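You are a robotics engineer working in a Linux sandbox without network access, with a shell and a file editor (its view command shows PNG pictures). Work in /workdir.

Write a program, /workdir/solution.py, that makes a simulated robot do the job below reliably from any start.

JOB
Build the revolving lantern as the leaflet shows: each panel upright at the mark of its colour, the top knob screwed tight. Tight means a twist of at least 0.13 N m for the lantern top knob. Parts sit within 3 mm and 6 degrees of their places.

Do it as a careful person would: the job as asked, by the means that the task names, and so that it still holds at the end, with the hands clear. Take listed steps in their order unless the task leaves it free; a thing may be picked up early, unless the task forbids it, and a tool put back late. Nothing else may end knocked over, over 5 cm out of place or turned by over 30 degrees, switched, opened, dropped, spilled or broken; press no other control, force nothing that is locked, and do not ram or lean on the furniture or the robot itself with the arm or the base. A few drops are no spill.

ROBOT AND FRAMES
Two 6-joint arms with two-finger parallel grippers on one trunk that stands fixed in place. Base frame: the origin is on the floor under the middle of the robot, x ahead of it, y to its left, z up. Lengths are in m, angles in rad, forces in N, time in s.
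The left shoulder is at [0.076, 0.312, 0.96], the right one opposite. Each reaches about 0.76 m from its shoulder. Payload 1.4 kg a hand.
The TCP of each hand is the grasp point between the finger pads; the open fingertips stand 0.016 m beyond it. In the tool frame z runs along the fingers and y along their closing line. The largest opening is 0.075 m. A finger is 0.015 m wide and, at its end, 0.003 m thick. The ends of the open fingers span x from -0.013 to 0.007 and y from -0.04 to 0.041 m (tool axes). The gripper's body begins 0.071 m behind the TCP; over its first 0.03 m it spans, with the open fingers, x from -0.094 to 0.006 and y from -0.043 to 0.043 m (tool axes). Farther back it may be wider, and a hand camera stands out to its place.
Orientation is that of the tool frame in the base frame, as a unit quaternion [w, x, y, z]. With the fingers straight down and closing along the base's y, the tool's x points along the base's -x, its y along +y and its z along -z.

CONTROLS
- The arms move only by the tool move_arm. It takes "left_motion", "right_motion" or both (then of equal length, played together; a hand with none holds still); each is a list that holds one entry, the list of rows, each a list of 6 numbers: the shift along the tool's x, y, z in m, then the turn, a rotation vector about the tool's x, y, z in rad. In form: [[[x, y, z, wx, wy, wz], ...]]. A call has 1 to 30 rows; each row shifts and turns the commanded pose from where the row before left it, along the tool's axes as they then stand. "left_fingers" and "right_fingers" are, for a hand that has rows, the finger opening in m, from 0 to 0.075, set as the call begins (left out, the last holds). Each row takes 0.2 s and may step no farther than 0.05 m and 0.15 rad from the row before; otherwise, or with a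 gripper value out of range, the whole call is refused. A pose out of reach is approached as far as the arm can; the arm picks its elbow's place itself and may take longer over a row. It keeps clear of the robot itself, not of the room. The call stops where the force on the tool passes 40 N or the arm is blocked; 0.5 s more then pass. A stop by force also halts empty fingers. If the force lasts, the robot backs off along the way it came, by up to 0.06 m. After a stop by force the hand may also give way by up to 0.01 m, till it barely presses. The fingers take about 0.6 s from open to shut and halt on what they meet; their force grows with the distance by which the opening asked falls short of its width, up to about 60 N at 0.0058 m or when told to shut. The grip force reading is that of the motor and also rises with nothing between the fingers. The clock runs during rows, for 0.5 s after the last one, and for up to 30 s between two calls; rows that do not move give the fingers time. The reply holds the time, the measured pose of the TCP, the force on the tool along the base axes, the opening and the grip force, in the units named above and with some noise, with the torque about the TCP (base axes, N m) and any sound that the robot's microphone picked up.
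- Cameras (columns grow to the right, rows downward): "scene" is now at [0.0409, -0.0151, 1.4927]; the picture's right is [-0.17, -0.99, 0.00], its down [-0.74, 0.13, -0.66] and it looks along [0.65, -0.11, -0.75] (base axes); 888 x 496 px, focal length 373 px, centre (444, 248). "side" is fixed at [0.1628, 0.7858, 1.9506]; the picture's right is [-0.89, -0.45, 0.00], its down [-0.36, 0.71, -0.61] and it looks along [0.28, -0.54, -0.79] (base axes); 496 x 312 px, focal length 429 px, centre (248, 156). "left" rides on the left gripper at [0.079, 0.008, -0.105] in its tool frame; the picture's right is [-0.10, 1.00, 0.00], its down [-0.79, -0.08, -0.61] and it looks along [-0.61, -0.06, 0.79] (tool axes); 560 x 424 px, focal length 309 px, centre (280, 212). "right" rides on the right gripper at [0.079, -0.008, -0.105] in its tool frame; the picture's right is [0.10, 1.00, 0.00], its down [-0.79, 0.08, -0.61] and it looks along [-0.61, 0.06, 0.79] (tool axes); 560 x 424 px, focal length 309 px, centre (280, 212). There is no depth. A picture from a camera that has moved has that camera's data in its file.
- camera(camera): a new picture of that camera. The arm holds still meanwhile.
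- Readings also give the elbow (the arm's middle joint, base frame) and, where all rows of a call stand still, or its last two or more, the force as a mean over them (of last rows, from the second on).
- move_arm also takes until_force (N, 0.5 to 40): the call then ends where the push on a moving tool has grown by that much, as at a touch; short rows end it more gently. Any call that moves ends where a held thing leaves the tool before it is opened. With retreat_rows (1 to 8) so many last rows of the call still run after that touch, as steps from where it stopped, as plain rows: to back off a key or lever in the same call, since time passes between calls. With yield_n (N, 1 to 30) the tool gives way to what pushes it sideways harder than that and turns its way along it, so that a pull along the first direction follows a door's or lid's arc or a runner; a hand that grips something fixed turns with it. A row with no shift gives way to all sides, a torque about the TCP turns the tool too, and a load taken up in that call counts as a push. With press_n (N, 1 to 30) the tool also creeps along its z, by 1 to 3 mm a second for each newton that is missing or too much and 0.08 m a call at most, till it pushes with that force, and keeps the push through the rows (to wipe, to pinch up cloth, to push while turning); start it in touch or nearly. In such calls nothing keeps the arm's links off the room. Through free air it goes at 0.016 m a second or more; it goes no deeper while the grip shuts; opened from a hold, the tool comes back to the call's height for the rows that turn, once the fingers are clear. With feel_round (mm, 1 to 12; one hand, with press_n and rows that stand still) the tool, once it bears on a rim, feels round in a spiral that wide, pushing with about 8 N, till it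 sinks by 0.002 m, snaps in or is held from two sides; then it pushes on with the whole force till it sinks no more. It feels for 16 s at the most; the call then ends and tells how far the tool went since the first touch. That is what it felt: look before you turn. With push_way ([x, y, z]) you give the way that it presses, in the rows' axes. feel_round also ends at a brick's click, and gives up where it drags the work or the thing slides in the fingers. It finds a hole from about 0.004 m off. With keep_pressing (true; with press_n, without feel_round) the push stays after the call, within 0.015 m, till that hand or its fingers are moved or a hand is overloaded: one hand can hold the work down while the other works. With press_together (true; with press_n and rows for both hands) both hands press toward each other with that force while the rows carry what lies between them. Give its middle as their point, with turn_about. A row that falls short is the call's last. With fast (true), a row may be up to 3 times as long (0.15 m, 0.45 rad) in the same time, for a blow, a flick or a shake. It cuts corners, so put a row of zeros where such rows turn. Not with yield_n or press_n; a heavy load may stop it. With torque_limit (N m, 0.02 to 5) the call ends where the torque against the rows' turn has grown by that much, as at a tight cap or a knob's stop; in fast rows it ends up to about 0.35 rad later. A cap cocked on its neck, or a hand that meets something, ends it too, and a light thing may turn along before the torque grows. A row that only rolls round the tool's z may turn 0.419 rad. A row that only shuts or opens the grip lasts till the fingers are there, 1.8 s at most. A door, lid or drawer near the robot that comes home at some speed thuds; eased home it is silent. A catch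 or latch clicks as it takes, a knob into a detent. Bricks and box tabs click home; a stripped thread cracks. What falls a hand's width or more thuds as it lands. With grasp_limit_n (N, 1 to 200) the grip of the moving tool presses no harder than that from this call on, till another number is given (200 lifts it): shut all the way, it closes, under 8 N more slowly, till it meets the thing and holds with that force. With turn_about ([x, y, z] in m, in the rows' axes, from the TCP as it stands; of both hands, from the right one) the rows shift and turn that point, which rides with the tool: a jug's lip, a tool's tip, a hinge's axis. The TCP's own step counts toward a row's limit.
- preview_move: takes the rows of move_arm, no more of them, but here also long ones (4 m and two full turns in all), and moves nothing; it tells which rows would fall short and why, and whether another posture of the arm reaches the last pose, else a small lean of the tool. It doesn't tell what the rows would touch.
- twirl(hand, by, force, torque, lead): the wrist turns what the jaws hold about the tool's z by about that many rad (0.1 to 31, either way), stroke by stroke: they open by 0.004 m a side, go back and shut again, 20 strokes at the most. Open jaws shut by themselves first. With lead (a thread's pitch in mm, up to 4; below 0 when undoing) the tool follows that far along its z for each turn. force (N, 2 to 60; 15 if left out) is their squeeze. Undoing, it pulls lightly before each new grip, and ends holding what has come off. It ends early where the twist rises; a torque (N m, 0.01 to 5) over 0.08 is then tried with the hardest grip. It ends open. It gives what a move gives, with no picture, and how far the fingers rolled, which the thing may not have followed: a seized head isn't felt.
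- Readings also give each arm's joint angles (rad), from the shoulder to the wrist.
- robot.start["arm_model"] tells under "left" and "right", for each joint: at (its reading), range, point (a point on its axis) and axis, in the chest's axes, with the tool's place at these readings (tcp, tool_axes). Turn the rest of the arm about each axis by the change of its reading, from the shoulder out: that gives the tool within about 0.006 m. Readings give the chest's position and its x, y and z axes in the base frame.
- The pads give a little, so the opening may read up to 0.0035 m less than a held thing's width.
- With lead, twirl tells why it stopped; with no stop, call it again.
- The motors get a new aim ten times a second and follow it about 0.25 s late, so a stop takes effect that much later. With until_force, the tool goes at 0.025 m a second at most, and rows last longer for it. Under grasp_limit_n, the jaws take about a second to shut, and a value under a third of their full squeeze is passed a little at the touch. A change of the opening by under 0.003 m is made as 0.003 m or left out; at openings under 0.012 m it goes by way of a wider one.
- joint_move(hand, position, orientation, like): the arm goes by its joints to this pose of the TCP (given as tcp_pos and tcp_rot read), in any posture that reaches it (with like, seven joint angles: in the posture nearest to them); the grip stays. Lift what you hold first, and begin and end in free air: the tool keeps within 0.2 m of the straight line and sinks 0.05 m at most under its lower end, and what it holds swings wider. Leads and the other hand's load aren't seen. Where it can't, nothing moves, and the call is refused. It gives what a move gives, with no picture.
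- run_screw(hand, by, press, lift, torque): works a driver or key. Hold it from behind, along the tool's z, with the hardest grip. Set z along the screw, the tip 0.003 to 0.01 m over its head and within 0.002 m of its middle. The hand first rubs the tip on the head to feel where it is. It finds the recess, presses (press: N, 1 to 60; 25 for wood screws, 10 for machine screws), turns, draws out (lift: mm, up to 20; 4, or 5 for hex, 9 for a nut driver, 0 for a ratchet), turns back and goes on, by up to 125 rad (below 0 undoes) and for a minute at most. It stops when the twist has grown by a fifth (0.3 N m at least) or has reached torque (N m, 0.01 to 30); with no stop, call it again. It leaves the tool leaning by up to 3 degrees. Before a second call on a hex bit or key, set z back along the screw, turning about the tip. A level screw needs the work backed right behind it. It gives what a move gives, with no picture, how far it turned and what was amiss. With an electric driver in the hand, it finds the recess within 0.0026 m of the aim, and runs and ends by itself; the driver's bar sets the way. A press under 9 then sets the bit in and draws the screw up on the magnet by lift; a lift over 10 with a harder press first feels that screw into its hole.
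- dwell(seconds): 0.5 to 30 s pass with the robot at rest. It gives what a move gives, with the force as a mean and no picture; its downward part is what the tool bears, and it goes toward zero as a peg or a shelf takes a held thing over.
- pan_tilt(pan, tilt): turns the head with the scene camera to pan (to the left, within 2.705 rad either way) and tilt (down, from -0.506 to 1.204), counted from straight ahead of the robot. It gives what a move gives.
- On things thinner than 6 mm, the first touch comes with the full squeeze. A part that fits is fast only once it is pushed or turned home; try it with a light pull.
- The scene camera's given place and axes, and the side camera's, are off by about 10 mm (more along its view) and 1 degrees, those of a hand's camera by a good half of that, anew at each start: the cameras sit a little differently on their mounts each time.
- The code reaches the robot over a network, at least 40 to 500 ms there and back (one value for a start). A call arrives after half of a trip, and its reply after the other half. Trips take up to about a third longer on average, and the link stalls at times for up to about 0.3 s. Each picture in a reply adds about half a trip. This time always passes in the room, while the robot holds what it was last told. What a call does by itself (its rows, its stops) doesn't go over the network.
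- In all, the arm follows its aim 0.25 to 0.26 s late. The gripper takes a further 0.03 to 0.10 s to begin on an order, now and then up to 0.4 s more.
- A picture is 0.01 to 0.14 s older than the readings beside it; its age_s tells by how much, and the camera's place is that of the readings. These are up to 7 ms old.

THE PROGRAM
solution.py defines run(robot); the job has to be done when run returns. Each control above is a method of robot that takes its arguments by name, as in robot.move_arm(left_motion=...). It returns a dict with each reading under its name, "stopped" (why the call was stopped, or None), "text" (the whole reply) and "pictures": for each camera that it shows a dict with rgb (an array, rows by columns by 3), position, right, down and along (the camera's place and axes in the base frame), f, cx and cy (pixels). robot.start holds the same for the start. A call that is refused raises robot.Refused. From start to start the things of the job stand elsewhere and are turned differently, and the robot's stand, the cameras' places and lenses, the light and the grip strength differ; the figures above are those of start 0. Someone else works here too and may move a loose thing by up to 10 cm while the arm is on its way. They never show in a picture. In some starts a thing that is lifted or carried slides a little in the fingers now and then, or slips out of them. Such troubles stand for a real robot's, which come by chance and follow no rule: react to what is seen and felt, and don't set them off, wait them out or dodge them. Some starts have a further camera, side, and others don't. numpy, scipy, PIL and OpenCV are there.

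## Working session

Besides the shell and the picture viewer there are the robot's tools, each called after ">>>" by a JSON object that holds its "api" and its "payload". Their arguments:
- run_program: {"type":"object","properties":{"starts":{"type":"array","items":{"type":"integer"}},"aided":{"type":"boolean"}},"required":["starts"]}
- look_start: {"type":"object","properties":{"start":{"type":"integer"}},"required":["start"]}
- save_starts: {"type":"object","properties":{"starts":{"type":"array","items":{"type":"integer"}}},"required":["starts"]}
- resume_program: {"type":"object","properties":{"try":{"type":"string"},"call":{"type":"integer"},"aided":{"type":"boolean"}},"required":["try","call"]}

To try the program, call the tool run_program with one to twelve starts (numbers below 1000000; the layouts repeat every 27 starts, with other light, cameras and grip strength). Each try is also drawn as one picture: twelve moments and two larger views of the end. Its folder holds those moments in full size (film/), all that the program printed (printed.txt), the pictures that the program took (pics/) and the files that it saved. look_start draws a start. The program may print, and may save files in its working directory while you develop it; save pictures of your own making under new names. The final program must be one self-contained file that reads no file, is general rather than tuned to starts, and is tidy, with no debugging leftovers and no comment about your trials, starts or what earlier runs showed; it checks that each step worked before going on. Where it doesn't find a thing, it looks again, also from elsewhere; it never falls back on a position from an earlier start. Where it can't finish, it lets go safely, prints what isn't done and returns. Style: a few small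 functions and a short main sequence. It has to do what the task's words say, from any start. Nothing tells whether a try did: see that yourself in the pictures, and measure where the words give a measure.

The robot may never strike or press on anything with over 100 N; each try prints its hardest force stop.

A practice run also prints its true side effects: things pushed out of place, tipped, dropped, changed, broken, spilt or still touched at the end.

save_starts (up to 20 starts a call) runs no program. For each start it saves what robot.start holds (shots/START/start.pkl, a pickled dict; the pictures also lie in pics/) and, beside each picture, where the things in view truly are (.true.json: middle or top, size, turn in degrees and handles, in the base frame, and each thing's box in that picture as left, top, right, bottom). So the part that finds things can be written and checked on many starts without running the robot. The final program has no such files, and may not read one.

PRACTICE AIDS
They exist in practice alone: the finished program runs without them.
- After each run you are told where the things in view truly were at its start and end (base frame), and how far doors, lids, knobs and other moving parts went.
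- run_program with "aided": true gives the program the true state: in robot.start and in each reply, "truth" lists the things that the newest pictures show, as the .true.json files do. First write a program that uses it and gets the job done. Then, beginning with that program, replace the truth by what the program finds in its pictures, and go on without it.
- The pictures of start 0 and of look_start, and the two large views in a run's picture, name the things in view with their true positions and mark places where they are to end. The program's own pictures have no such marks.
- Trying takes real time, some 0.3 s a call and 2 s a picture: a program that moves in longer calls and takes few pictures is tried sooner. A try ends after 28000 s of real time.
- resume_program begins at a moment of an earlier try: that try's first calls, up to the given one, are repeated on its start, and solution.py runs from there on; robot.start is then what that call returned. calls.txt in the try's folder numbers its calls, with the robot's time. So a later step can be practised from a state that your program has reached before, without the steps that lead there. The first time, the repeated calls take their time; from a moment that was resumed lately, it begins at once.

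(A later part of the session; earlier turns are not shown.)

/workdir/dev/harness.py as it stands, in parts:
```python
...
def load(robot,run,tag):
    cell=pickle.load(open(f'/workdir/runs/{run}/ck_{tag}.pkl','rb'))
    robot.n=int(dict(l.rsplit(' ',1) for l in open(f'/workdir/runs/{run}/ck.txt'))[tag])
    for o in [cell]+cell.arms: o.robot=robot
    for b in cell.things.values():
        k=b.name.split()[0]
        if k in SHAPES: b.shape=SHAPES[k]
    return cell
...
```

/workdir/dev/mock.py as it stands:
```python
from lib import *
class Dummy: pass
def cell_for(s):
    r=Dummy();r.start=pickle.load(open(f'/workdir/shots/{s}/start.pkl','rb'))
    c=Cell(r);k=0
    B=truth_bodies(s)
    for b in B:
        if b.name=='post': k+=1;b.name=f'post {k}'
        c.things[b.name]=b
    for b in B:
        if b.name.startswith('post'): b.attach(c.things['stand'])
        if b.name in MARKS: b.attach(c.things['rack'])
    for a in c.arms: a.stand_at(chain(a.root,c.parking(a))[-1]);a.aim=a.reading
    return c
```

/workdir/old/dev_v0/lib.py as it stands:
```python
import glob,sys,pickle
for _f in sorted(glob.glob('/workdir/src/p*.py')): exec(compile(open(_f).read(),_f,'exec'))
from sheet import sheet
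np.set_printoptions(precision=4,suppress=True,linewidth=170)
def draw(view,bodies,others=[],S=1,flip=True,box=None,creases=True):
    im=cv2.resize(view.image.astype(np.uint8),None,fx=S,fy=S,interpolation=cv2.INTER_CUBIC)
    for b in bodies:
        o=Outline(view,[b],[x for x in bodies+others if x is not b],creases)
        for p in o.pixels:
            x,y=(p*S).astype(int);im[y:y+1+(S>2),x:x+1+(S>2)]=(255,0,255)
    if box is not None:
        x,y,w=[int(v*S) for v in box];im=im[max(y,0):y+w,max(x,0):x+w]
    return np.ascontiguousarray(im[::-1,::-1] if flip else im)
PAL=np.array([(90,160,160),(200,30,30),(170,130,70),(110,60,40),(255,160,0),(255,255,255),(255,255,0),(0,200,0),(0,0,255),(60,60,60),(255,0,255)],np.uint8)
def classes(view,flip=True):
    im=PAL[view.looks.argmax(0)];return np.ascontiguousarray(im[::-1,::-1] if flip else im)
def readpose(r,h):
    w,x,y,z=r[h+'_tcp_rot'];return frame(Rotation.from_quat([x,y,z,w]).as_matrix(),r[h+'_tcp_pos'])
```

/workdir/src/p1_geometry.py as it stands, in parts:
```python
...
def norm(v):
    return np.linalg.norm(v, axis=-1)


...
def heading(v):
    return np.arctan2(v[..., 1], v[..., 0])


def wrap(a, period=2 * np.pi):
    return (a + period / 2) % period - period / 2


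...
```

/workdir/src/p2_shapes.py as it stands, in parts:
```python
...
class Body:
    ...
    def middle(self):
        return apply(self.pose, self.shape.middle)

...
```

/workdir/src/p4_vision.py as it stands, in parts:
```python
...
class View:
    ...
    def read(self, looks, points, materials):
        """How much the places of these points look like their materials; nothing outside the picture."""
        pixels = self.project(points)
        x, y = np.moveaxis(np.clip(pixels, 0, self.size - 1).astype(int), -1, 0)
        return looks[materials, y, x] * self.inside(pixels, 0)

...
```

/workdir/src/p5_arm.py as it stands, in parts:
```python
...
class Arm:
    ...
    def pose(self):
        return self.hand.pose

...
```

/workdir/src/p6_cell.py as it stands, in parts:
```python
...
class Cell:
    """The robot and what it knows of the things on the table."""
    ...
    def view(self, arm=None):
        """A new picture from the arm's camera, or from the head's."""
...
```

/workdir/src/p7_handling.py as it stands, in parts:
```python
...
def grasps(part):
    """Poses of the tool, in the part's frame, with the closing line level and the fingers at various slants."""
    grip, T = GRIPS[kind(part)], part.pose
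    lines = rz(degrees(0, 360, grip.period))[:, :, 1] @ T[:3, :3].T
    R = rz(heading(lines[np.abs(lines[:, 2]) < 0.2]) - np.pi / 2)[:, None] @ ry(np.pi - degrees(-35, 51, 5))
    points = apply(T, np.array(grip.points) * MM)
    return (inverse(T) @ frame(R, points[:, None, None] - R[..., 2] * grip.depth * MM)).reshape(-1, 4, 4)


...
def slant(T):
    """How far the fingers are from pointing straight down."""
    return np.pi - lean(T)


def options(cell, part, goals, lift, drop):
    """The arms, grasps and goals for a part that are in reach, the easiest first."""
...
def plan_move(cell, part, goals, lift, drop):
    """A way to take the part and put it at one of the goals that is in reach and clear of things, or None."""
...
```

View /tmp/a.jpg

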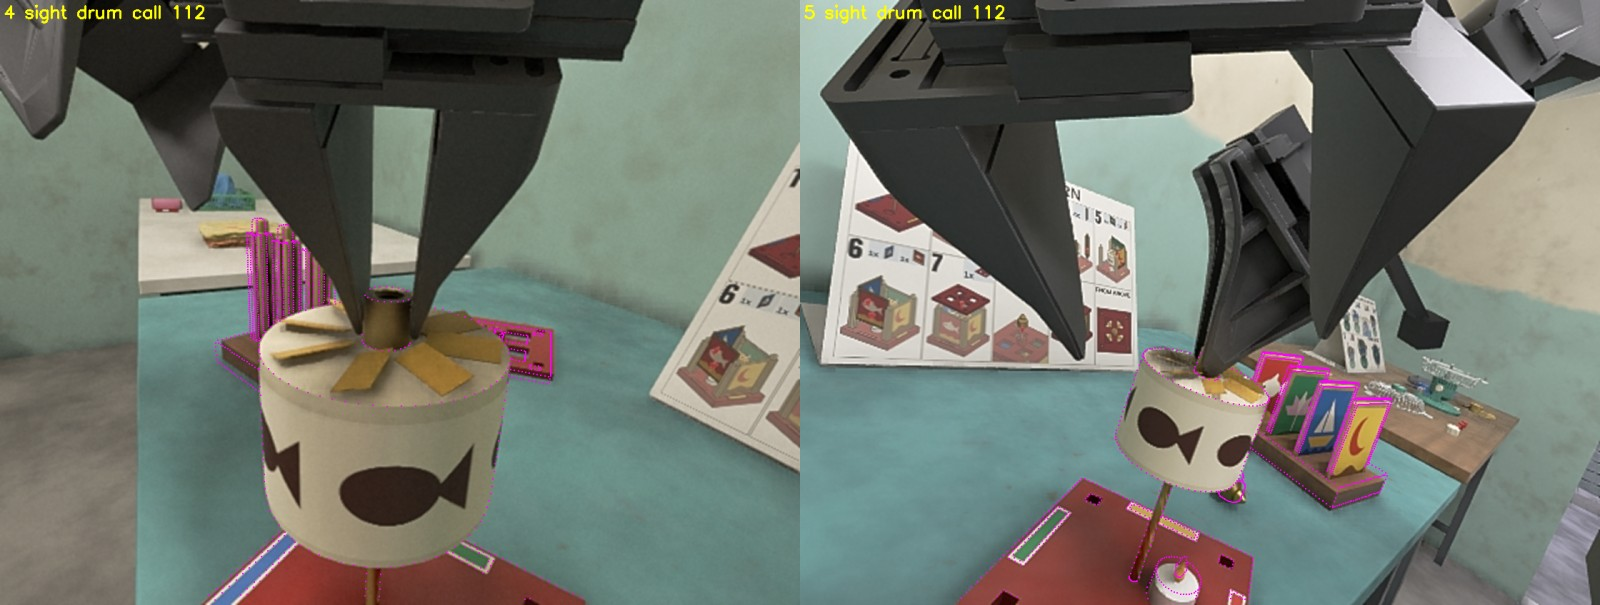

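```bash
cd /workdir; sed -i 's/ry(np.pi - degrees(-35, 51, 5))/ry(np.pi - degrees(-50, 76, 5))/' src/p7_handling.py; cat > /tmp/t4.py <<'E'
import sys;sys.path.insert(0,'/workdir/dev')
from mock import *
for s in range(27):
    c=cell_for(s);out=[]
    for n,b in c.things.items():
        if n in('rack','stand'): continue
        p=plan_move(c,b,b.pose[None],0.02,0.02)
        d=min(norm((b.middle-a.root)[:2]) for a in c.arms)
        if p is None: out.append(f'{n}@{d:.3f}:NONE({len(options(c,b,b.pose[None],.02,.02))})')
        elif d>0.64: out.append(f'{n}@{d:.3f}:{slant(p.goal@p.grasp)/DEG:.0f}')
    P=lambda n:'%s(%.2f,%.2f,%d)'%(n,*c.things[n].middle[:2],wrap(heading(c.things[n].pose[:3,0]),np.pi)/DEG)
    print(s,P('base'),P('rack'),P('stand'),*out,flush=True)
E
python3 /tmp/t4.py
```

```text
0 base(0.48,0.06,-62) rack(0.48,-0.33,83) stand(0.46,0.32,-72) red@0.495:NONE(0) roof@0.650:45
1 base(0.47,-0.01,56) rack(0.44,-0.25,-65) stand(0.36,0.30,87) knob@0.619:NONE(14)
2 base(0.46,0.08,-22) rack(0.49,-0.25,87) stand(0.40,0.42,83) red@0.510:NONE(0) roof@0.654:45
3 base(0.56,0.11,-29) rack(0.45,-0.28,-72) stand(0.37,0.33,-89)
4 base(0.53,0.13,-65) rack(0.39,-0.25,85) stand(0.32,0.32,-78)
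5 base(0.49,0.01,27) rack(0.51,-0.36,71) stand(0.45,0.28,-74) red@0.530:NONE(0) roof@0.717:NONE(16) knob@0.709:NONE(1) drum@0.651:45
6 base(0.45,0.00,6) rack(0.46,-0.28,-76) stand(0.47,0.26,-76) knob@0.587:NONE(11) drum@0.670:50
7 base(0.47,0.05,85) rack(0.40,-0.34,73) stand(0.40,0.31,79)
8 base(0.47,0.06,-81) rack(0.44,-0.26,89) stand(0.42,0.44,88)
9 base(0.49,-0.11,81) rack(0.46,-0.38,-73) stand(0.46,0.18,83) knob@0.596:NONE(0) drum@0.661:50
10 base(0.54,-0.01,60) rack(0.46,-0.36,72) stand(0.41,0.28,68)
11 base(0.55,0.02,-45) rack(0.49,-0.40,58) stand(0.47,0.26,-80) roof@0.648:45 knob@0.682:NONE(0)
12 base(0.40,-0.12,-89) rack(0.41,-0.33,-87) stand(0.38,0.34,74) knob@0.628:NONE(5)
13 base(0.50,-0.03,89) rack(0.45,-0.26,81) stand(0.48,0.35,85) knob@0.601:NONE(5) drum@0.678:60
14 base(0.47,-0.01,11) rack(0.40,-0.38,-89) stand(0.33,0.27,70)
15 base(0.50,0.04,9) rack(0.49,-0.25,81) stand(0.41,0.26,-87)
16 base(0.53,0.05,-74) rack(0.51,-0.23,-74) stand(0.46,0.30,-82) roof@0.668:50 knob@0.687:NONE(0) drum@0.670:50
17 base(0.50,-0.05,68) rack(0.54,-0.38,-81) stand(0.46,0.20,-82) red@0.560:NONE(0)
18 base(0.57,0.14,-65) rack(0.52,-0.29,-57) stand(0.36,0.31,-70) knob@0.598:NONE(16)
19 base(0.52,0.17,-11) rack(0.41,-0.21,-89) stand(0.36,0.42,-62)
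20 base(0.47,-0.08,-87) rack(0.44,-0.37,83) stand(0.37,0.28,-89)
21 base(0.50,-0.05,-4) rack(0.49,-0.34,83) stand(0.47,0.23,80) light@0.657:NONE(55) red@0.514:NONE(0) knob@0.646:NONE(6)
22 base(0.55,0.08,-85) rack(0.51,-0.24,-83) stand(0.48,0.33,-71) red@0.528:NONE(0) drum@0.647:45
23 base(0.50,-0.04,-67) rack(0.38,-0.33,-85) stand(0.39,0.28,81) knob@0.622:NONE(0)
24 base(0.52,0.21,-80) rack(0.46,-0.15,-68) stand(0.33,0.48,77)
25 base(0.48,0.00,49) rack(0.48,-0.33,-87) stand(0.41,0.30,-89) red@0.498:NONE(0) knob@0.588:NONE(11)
26 base(0.54,-0.01,40) rack(0.47,-0.24,-74) stand(0.48,0.28,79) roof@0.641:45 knob@0.594:NONE(10) drum@0.649:45
```

```bash
cd /workdir; cat > /tmp/t5.py <<'E'
import sys;sys.path.insert(0,'/workdir/dev')
from mock import *
import glob
for f in sorted(glob.glob('runs/007_start*/parked.pkl')):
    r=Dummy();r.start=pickle.load(open(f,'rb'));r.camera=lambda camera:r.start
    c=Cell(r);v=c.view()
    x,y=np.mgrid[0.1:0.5:0.002,-0.4:0.41:0.02]
    t=v.read(v.looks,np.stack([x,y,0*x+TABLE],-1),M['table'])>0.5
    run=cv2.erode(t.astype(np.uint8),np.ones((7,1)),anchor=(0,0))
    e=x[run.argmax(0),0]
    print(f[14:16],(e[::4]*1e3).round().astype(int),np.median(e).round(3))
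E
python3 /tmp/t5.py
```

```text
1/ [242 242 244 244 244 244 244 246 244 244 244] 0.244
12 [254 250 250 250 250 248 248 248 248 256 248] 0.248
13 [290 290 292 292 292 294 294 294 296 298 298] 0.294
15 [296 294 294 294 294 294 294 294 296 296 298] 0.294
2/ [286 286 286 286 288 288 290 290 292 294 292] 0.288
20 [254 252 252 250 250 248 248 246 100 244 242] 0.248
21 [358 356 358 356 358 356 356 358 358 360 362] 0.358
23 [242 242 242 244 242 242 242 242 242 242 242] 0.242
24 [222 222 222 222 222 220 224 224 224 224 226] 0.222
4/ [210 208 206 206 206 204 204 204 202 202 202] 0.204
5/ [360 360 358 358 362 362 362 364 364 366 366] 0.362
7/ [264 262 262 266 266 264 266 266 266 268 268] 0.266
```

```bash
cd /workdir; ls; wc -l src/*.py dev/*.py; cat src/p1_geometry.py src/p2_shapes.py src/p3_parts.py
```

```text
dev
old
pics
runs
shots
solution.py
src
start0
  101 src/p1_geometry.py
  139 src/p2_shapes.py
   68 src/p3_parts.py
  280 src/p4_vision.py
  202 src/p5_arm.py
  214 src/p6_cell.py
  206 src/p7_handling.py
   87 dev/ba.py
   43 dev/bafinger.py
   35 dev/harness.py
   39 dev/kin.py
   18 dev/kin0.py
   18 dev/kinerr.py
   27 dev/lib.py
   14 dev/mock.py
   33 dev/rb.py
   13 dev/sheet.py
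   12 dev/spy.py
   19 dev/t_survey.py
   29 dev/tile.py
   30 dev/tints.py
   18 dev/truthworld.py
   10 dev/zoom.py
 1655 total
import itertools
from collections import namedtuple

import cv2
import numpy as np
from scipy.optimize import least_squares
from scipy.sparse.csgraph import dijkstra
from scipy.spatial import ConvexHull, cKDTree
from scipy.spatial.transform import Rotation

MM = 0.001
DEG = np.pi / 180
UP = np.array([0.0, 0.0, 1.0])
TABLE = 0.74
SIDE = {"left": 1, "right": -1}


class Trouble(Exception):
    """A step did not work out."""


# ---------------------------------------------------------------- frames

def turn(vector):
    return Rotation.from_rotvec(np.reshape(vector, (-1, 3))).as_matrix().reshape(np.shape(vector) + (3,))


def rx(a):
    return turn(np.multiply.outer(a, [1, 0, 0]))


def ry(a):
    return turn(np.multiply.outer(a, [0, 1, 0]))


def rz(a):
    return turn(np.multiply.outer(a, UP))


def frame(R=np.eye(3), p=(0, 0, 0)):
    """A 4 x 4 pose, or a stack of them."""
    T = np.zeros(np.broadcast_shapes(np.shape(R)[:-2], np.shape(p)[:-1]) + (4, 4))
    T[..., :3, :3], T[..., :3, 3], T[..., 3, 3] = R, p, 1
    return T


def inverse(T):
    return np.linalg.inv(T)


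def apply(T, points):
    points = np.asarray(points)
    return points @ T[..., :3, :3].swapaxes(-1, -2) + (T[..., None, :3, 3] if points.ndim > 1 else T[..., :3, 3])


def shifted(T, by):
    return frame(T[..., :3, :3], T[..., :3, 3] + by)


def nudge(d):
    """The frame that a shift and a rotation vector lead to."""
    return frame(turn(d[..., 3:]), d[..., :3])


def gap(A, B):
    """The shift and the rotation vector from frame A to frame B, in A's axes."""
    D = inverse(A) @ B
    shift = D[..., :3, 3]
    return np.concatenate([shift, Rotation.from_matrix(D[..., :3, :3].reshape(-1, 3, 3)).as_rotvec().reshape(shift.shape)], -1)


def norm(v):
    return np.linalg.norm(v, axis=-1)


def unit(v):
    return v / (norm(v)[..., None] + 1e-12)


def heading(v):
    return np.arctan2(v[..., 1], v[..., 0])


def wrap(a, period=2 * np.pi):
    return (a + period / 2) % period - period / 2


def lean(T):
    """How far the frame's z axis is from upright."""
    return np.arccos(np.clip(T[..., 2, 2], -1, 1))


def upright(T):
    """The frame turned the shortest way so that its z axis points up."""
    return frame(turn(unit(np.cross(T[:3, 2], UP)) * lean(T)) @ T[:3, :3], T[:3, 3])


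def degrees(*span):
    return np.arange(*span) * DEG


# ---------------------------------------------------------------- shapes

MATERIALS = ["table", "red", "wood", "block", "brass", "white", "yellow", "green", "blue", "grey", "other"]
M = {name: i for i, name in enumerate(MATERIALS)}


def box(material, *levels, at=(0, 0)):
    """A convex stack of rectangles: levels are (z, half width, half depth) in mm."""
    return material, np.array([(at[0] + i * a, at[1] + j * b, z)
                               for z, a, b in levels for i in (-1, 1) for j in (-1, 1)]) * MM


def lathe(material, *levels, at=(0, 0), sides=24):
    """A convex stack of circles: levels are (z, radius) in mm."""
    angles = np.arange(sides) * 2 * np.pi / sides
    return material, np.array([(at[0] + 1.005 * r * np.cos(a), at[1] + 1.005 * r * np.sin(a), z)
                               for z, r in levels for a in angles]) * MM


def patch(material, z, a, b, at=(0, 0)):
    """A flat mark or the mouth of a hole."""
    return box(material, (z, a, b), (z + 0.04, a, b), at=at)


def disc(z, r, at=(0, 0)):
    """The mouth of a round hole."""
    return lathe("other", (z, r), (z + 0.04, r), at=at)


def quarter(solid, k):
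    return solid[0], solid[1] @ rz(k * np.pi / 2).T


def edge_points(hull, spacing):
    """Along each edge: points, with the edge's way, the normals of its two faces, their spacing and sharpness."""
    thick = (hull.max_bound - hull.min_bound).min() > 0.5 * MM
    for i, neighbours in enumerate(hull.neighbors):
        for corner, j in enumerate(neighbours):
            m, n = hull.equations[i, :3], hull.equations[j, :3]
            a, b = hull.points[np.delete(hull.simplices[i], corner)]
            length = norm(b - a)
            if i < j and m @ n < 0.9999 and length > 0.3 * MM:
                count = max(1, round(length / spacing))
                for t in (np.arange(count) + 0.5) / count:
                    yield np.r_[a + t * (b - a), (b - a) / length, m, n, length / count, thick and m @ n < 0.5]


def skin_points(hulls, spacing):
    """Points all over the hulls' faces, their corners first."""
    points = [hull.points[hull.vertices] for hull in hulls]
    for a, b, c in np.vstack([hull.points[hull.simplices] for hull in hulls]):
        steps = np.linspace(0, 1, int(2 * max(norm(b - a), norm(c - a), norm(c - b)) / spacing) + 2)
        points.append(np.array([a + u * (b - a) + v * (c - a) for u in steps for v in steps if u + v < 1.001]))
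    points = np.vstack(points)
    return points[np.unique(np.round(points / spacing), axis=0, return_index=True)[1]]


class Shape:
    """Convex solids, with points on their edges for fitting and on their faces for keeping clear."""

    def __init__(self, solids, spacing=2.5 * MM, skin=5 * MM):
        hulls = [ConvexHull(points) for _, points in solids]
        faces = [np.unique(h.equations.round(7), axis=0) for h in hulls]
        most = max(map(len, faces))
        self.solids = solids
        self.planes = np.array([np.vstack([f] + [f[:1]] * (most - len(f))) for f in faces])
        self.material = np.array([M[name] for name, _ in solids])
        self.centres = np.array([(h.min_bound + h.max_bound) / 2 for h in hulls])
        self.radii = np.array([norm(h.points - c).max() for h, c in zip(hulls, self.centres)])
        self.corners = np.vstack([points for _, points in solids])
        self.middle = (self.corners.min(0) + self.corners.max(0)) / 2
        self.skin = skin_points(hulls, skin)
        rows = np.array([row for hull in hulls for row in edge_points(hull, spacing)])
        self.points, self.tangents, self.sides = rows[:, :3], rows[:, 3:6], rows[:, 6:12].reshape(-1, 2, 3)
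        self.length, self.sharp = rows[:, 12], rows[:, 13] > 0

    def cast(self, origin, rays):
        """How far each unit ray goes till it meets the shape, and the material there."""
        to = self.centres - origin
        along = rays @ to.T
        i, k = np.nonzero((to ** 2).sum(1) - along ** 2 < self.radii ** 2)
        depth = np.full(along.shape, np.inf)
        rate = np.einsum("npk,nk->np", self.planes[k, :, :3], rays[i]) + 1e-12
        t = -(self.planes @ np.r_[origin, 1])[k] / rate
        enter, leave = np.where(rate < 0, t, -np.inf).max(1), np.where(rate > 0, t, np.inf).min(1)
        depth[i, k] = np.where((enter < leave) & (enter > 0), enter, np.inf)
        return depth.min(1), self.material[depth.argmin(1)]


class Body:
    """A shape at a place. It moves with its parent, if it has one."""

    def __init__(self, name, shape, local=np.eye(4), parent=None):
        self.name, self.shape, self.local, self.parent, self.children = name, shape, local, None, []
        self.attach(parent)
        self.local = local

    @property
    def pose(self):
        return self.parent.pose @ self.local if self.parent else self.local

    @pose.setter
    def pose(self, T):
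        self.local = inverse(self.parent.pose) @ T if self.parent else T

    @property
    def middle(self):
        return apply(self.pose, self.shape.middle)

    def attach(self, parent):
        T = self.pose
        if self.parent:
            self.parent.children.remove(self)
        if parent:
            parent.children.append(self)
        self.parent, self.pose = parent, T

    def family(self):
        return [self] + [body for child in self.children for body in child.family()]

    def cast(self, origin, rays):
        T = self.pose
        return self.shape.cast((origin - T[:3, 3]) @ T[:3, :3], rays @ T[:3, :3])


def cast(bodies, origin, rays):
    """Per ray: the distance to the nearest body, its material and its number (-1 for none)."""
    depth, material, owner = np.full(len(rays), np.inf), np.full(len(rays), M["other"]), np.full(len(rays), -1)
    for number, body in enumerate(bodies):
        d, m = body.cast(origin, rays)
        nearer = d < depth
        depth[nearer], material[nearer], owner[nearer] = d[nearer], m[nearer], number
    return depth, material, owner


def skin(bodies):
    return np.vstack([apply(body.pose, body.shape.skin) for body in bodies] + [np.zeros((0, 3))])


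# ---------------------------------------------------------------- the kit and the arm (mm; z = 0 at a part's foot)

MARKS = {"yellow": 0, "green": 1, "blue": 2, "red": 3}


def base_shape():
    solids = [box("red", (0, 76, 76), (22, 76, 76)), disc(22, 16, (0, -26)),
              lathe("brass", (22, 2.9), (178, 2.9), (179.5, 1.8)), lathe("brass", (106.6, 6.9), (109.8, 6.9))]
    for colour, k in MARKS.items():
        flats = (patch("other", 22, 5.3, 5.3, (56, 56)), patch("white", 22, 5.9, 30.1, (68, 0)),
                 patch(colour, 22.1, 3.9, 28.1, (68, 0)))
        solids += [quarter(flat, k) for flat in flats]
    return Shape(solids, 4 * MM, 4 * MM)


def roof_shape():
    holes = (patch("other", 9, 5.6, 5.6, (56, 56)), patch("other", 9, 16, 16, (28, 28)))
    return Shape([box("red", (0, 73, 73), (9, 73, 73)), lathe("red", (9, 11.9), (24, 11.9)), disc(24, 3.6)]
                 + [quarter(hole, k) for hole in holes for k in range(4)], 4 * MM)


def post_shape():
    rail = "wood", np.vstack([box("wood", (19, 3.1, 3.1), (129, 3.1, 3.1), at=(5.9, 5.9))[1],
                              box("wood", (15, 2.9, 2.9), (133, 2.9, 2.9), at=(6.1, 6.1))[1]])
    core = box("wood", (0, 3.3, 3.3), (2.5, 4.95, 4.95), (145.5, 4.95, 4.95), (148, 3.3, 3.3))
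    return Shape([core] + [quarter(rail, k) for k in range(4)], skin=4 * MM)


def panel_shape(colour):
    faces = [box(colour, (6.3, 44.2, 0.02), (112.7, 44.2, 0.02), at=(0, side * 2.07)) for side in (-1, 1)]
    return Shape([box("wood", (0, 50.5, 2.05), (119, 50.5, 2.05))] + faces, 3 * MM)


def finger_shape(side):
    a, b, c = (6.08, 2.36, 16), (5.35, -0.1, 16), (-4.87, -0.1, 16.2)
    d, e, f = (7.0, 6.77, -12.32), (-14.6, -0.2, 5.4), (7.0, 0.3, -12.32)
    root = [(7.95, 20.69, -48), (-60.48, 2.38, -48), (7.95, 3, -48)]
    return Shape([("grey", np.array(points) * [1, side, 1] * MM) for points in ([a, b, c, d, e, f], [d, e, f] + root)],
                 1 * MM, 4 * MM)


def palm_shape(side):
    return Shape([box("grey", (-101, 50, 44), (-70, 50, 44), at=(-44, 0)),
                  box("grey", (-70, 48, 30), (-56, 48, 30), at=(-42, 0)),
                  lathe("grey", (-200, 36), (-101, 32), at=(-44, 0), sides=8),
                  box("grey", (-121, 42, 5), (-109, 42, 5), at=(28, 6 * side)),
                  box("grey", (-128, 14, 14), (-104, 14, 14), at=(84, 8 * side))], 20 * MM, 8 * MM)


def link_shape(material, length, half_width):
    return Shape([box(material, (-40, half_width, half_width), (length + 40, half_width, half_width))], 0.1, 18 * MM)


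SHAPES = {
    "base": base_shape(), "roof": roof_shape(), "post": post_shape(),
    "light": Shape([lathe("white", (0, 15), (17, 15)), lathe("brass", (17, 2), (22, 3.6), (31, 0.6))], 2 * MM, 4 * MM),
    "drum": Shape([lathe("white", (0, 40), (52, 40)), lathe("wood", (52, 7.9), (68, 7.9))], 3 * MM),
    "knob": Shape([lathe("brass", (0, 11), (2, 12.6), (15.7, 12.6), (20.5, 6.6)),
                   lathe("brass", (20.5, 6.6), (24.7, 7.7), (33, 0.8))], 1.5 * MM, 3 * MM),
    "stand": Shape([box("block", (0, 100, 40), (24, 100, 40))], 5 * MM, 6 * MM),
    "rack": Shape([box("block", (0, 65, 100), (26, 65, 100))], 5 * MM, 6 * MM),
    **{colour: panel_shape(colour) for colour in [*MARKS, "other"]},
}
FINGERS = {side: finger_shape(side) for side in (1, -1)}
KNUCKLE = Shape([box("grey", (-70, 48, 12), (-48, 48, 12), at=(-41, 0))], 20 * MM, 8 * MM)
LINKS = [link_shape("white", 264, 40), link_shape("white", 252, 36), link_shape("grey", 70, 48)]
```

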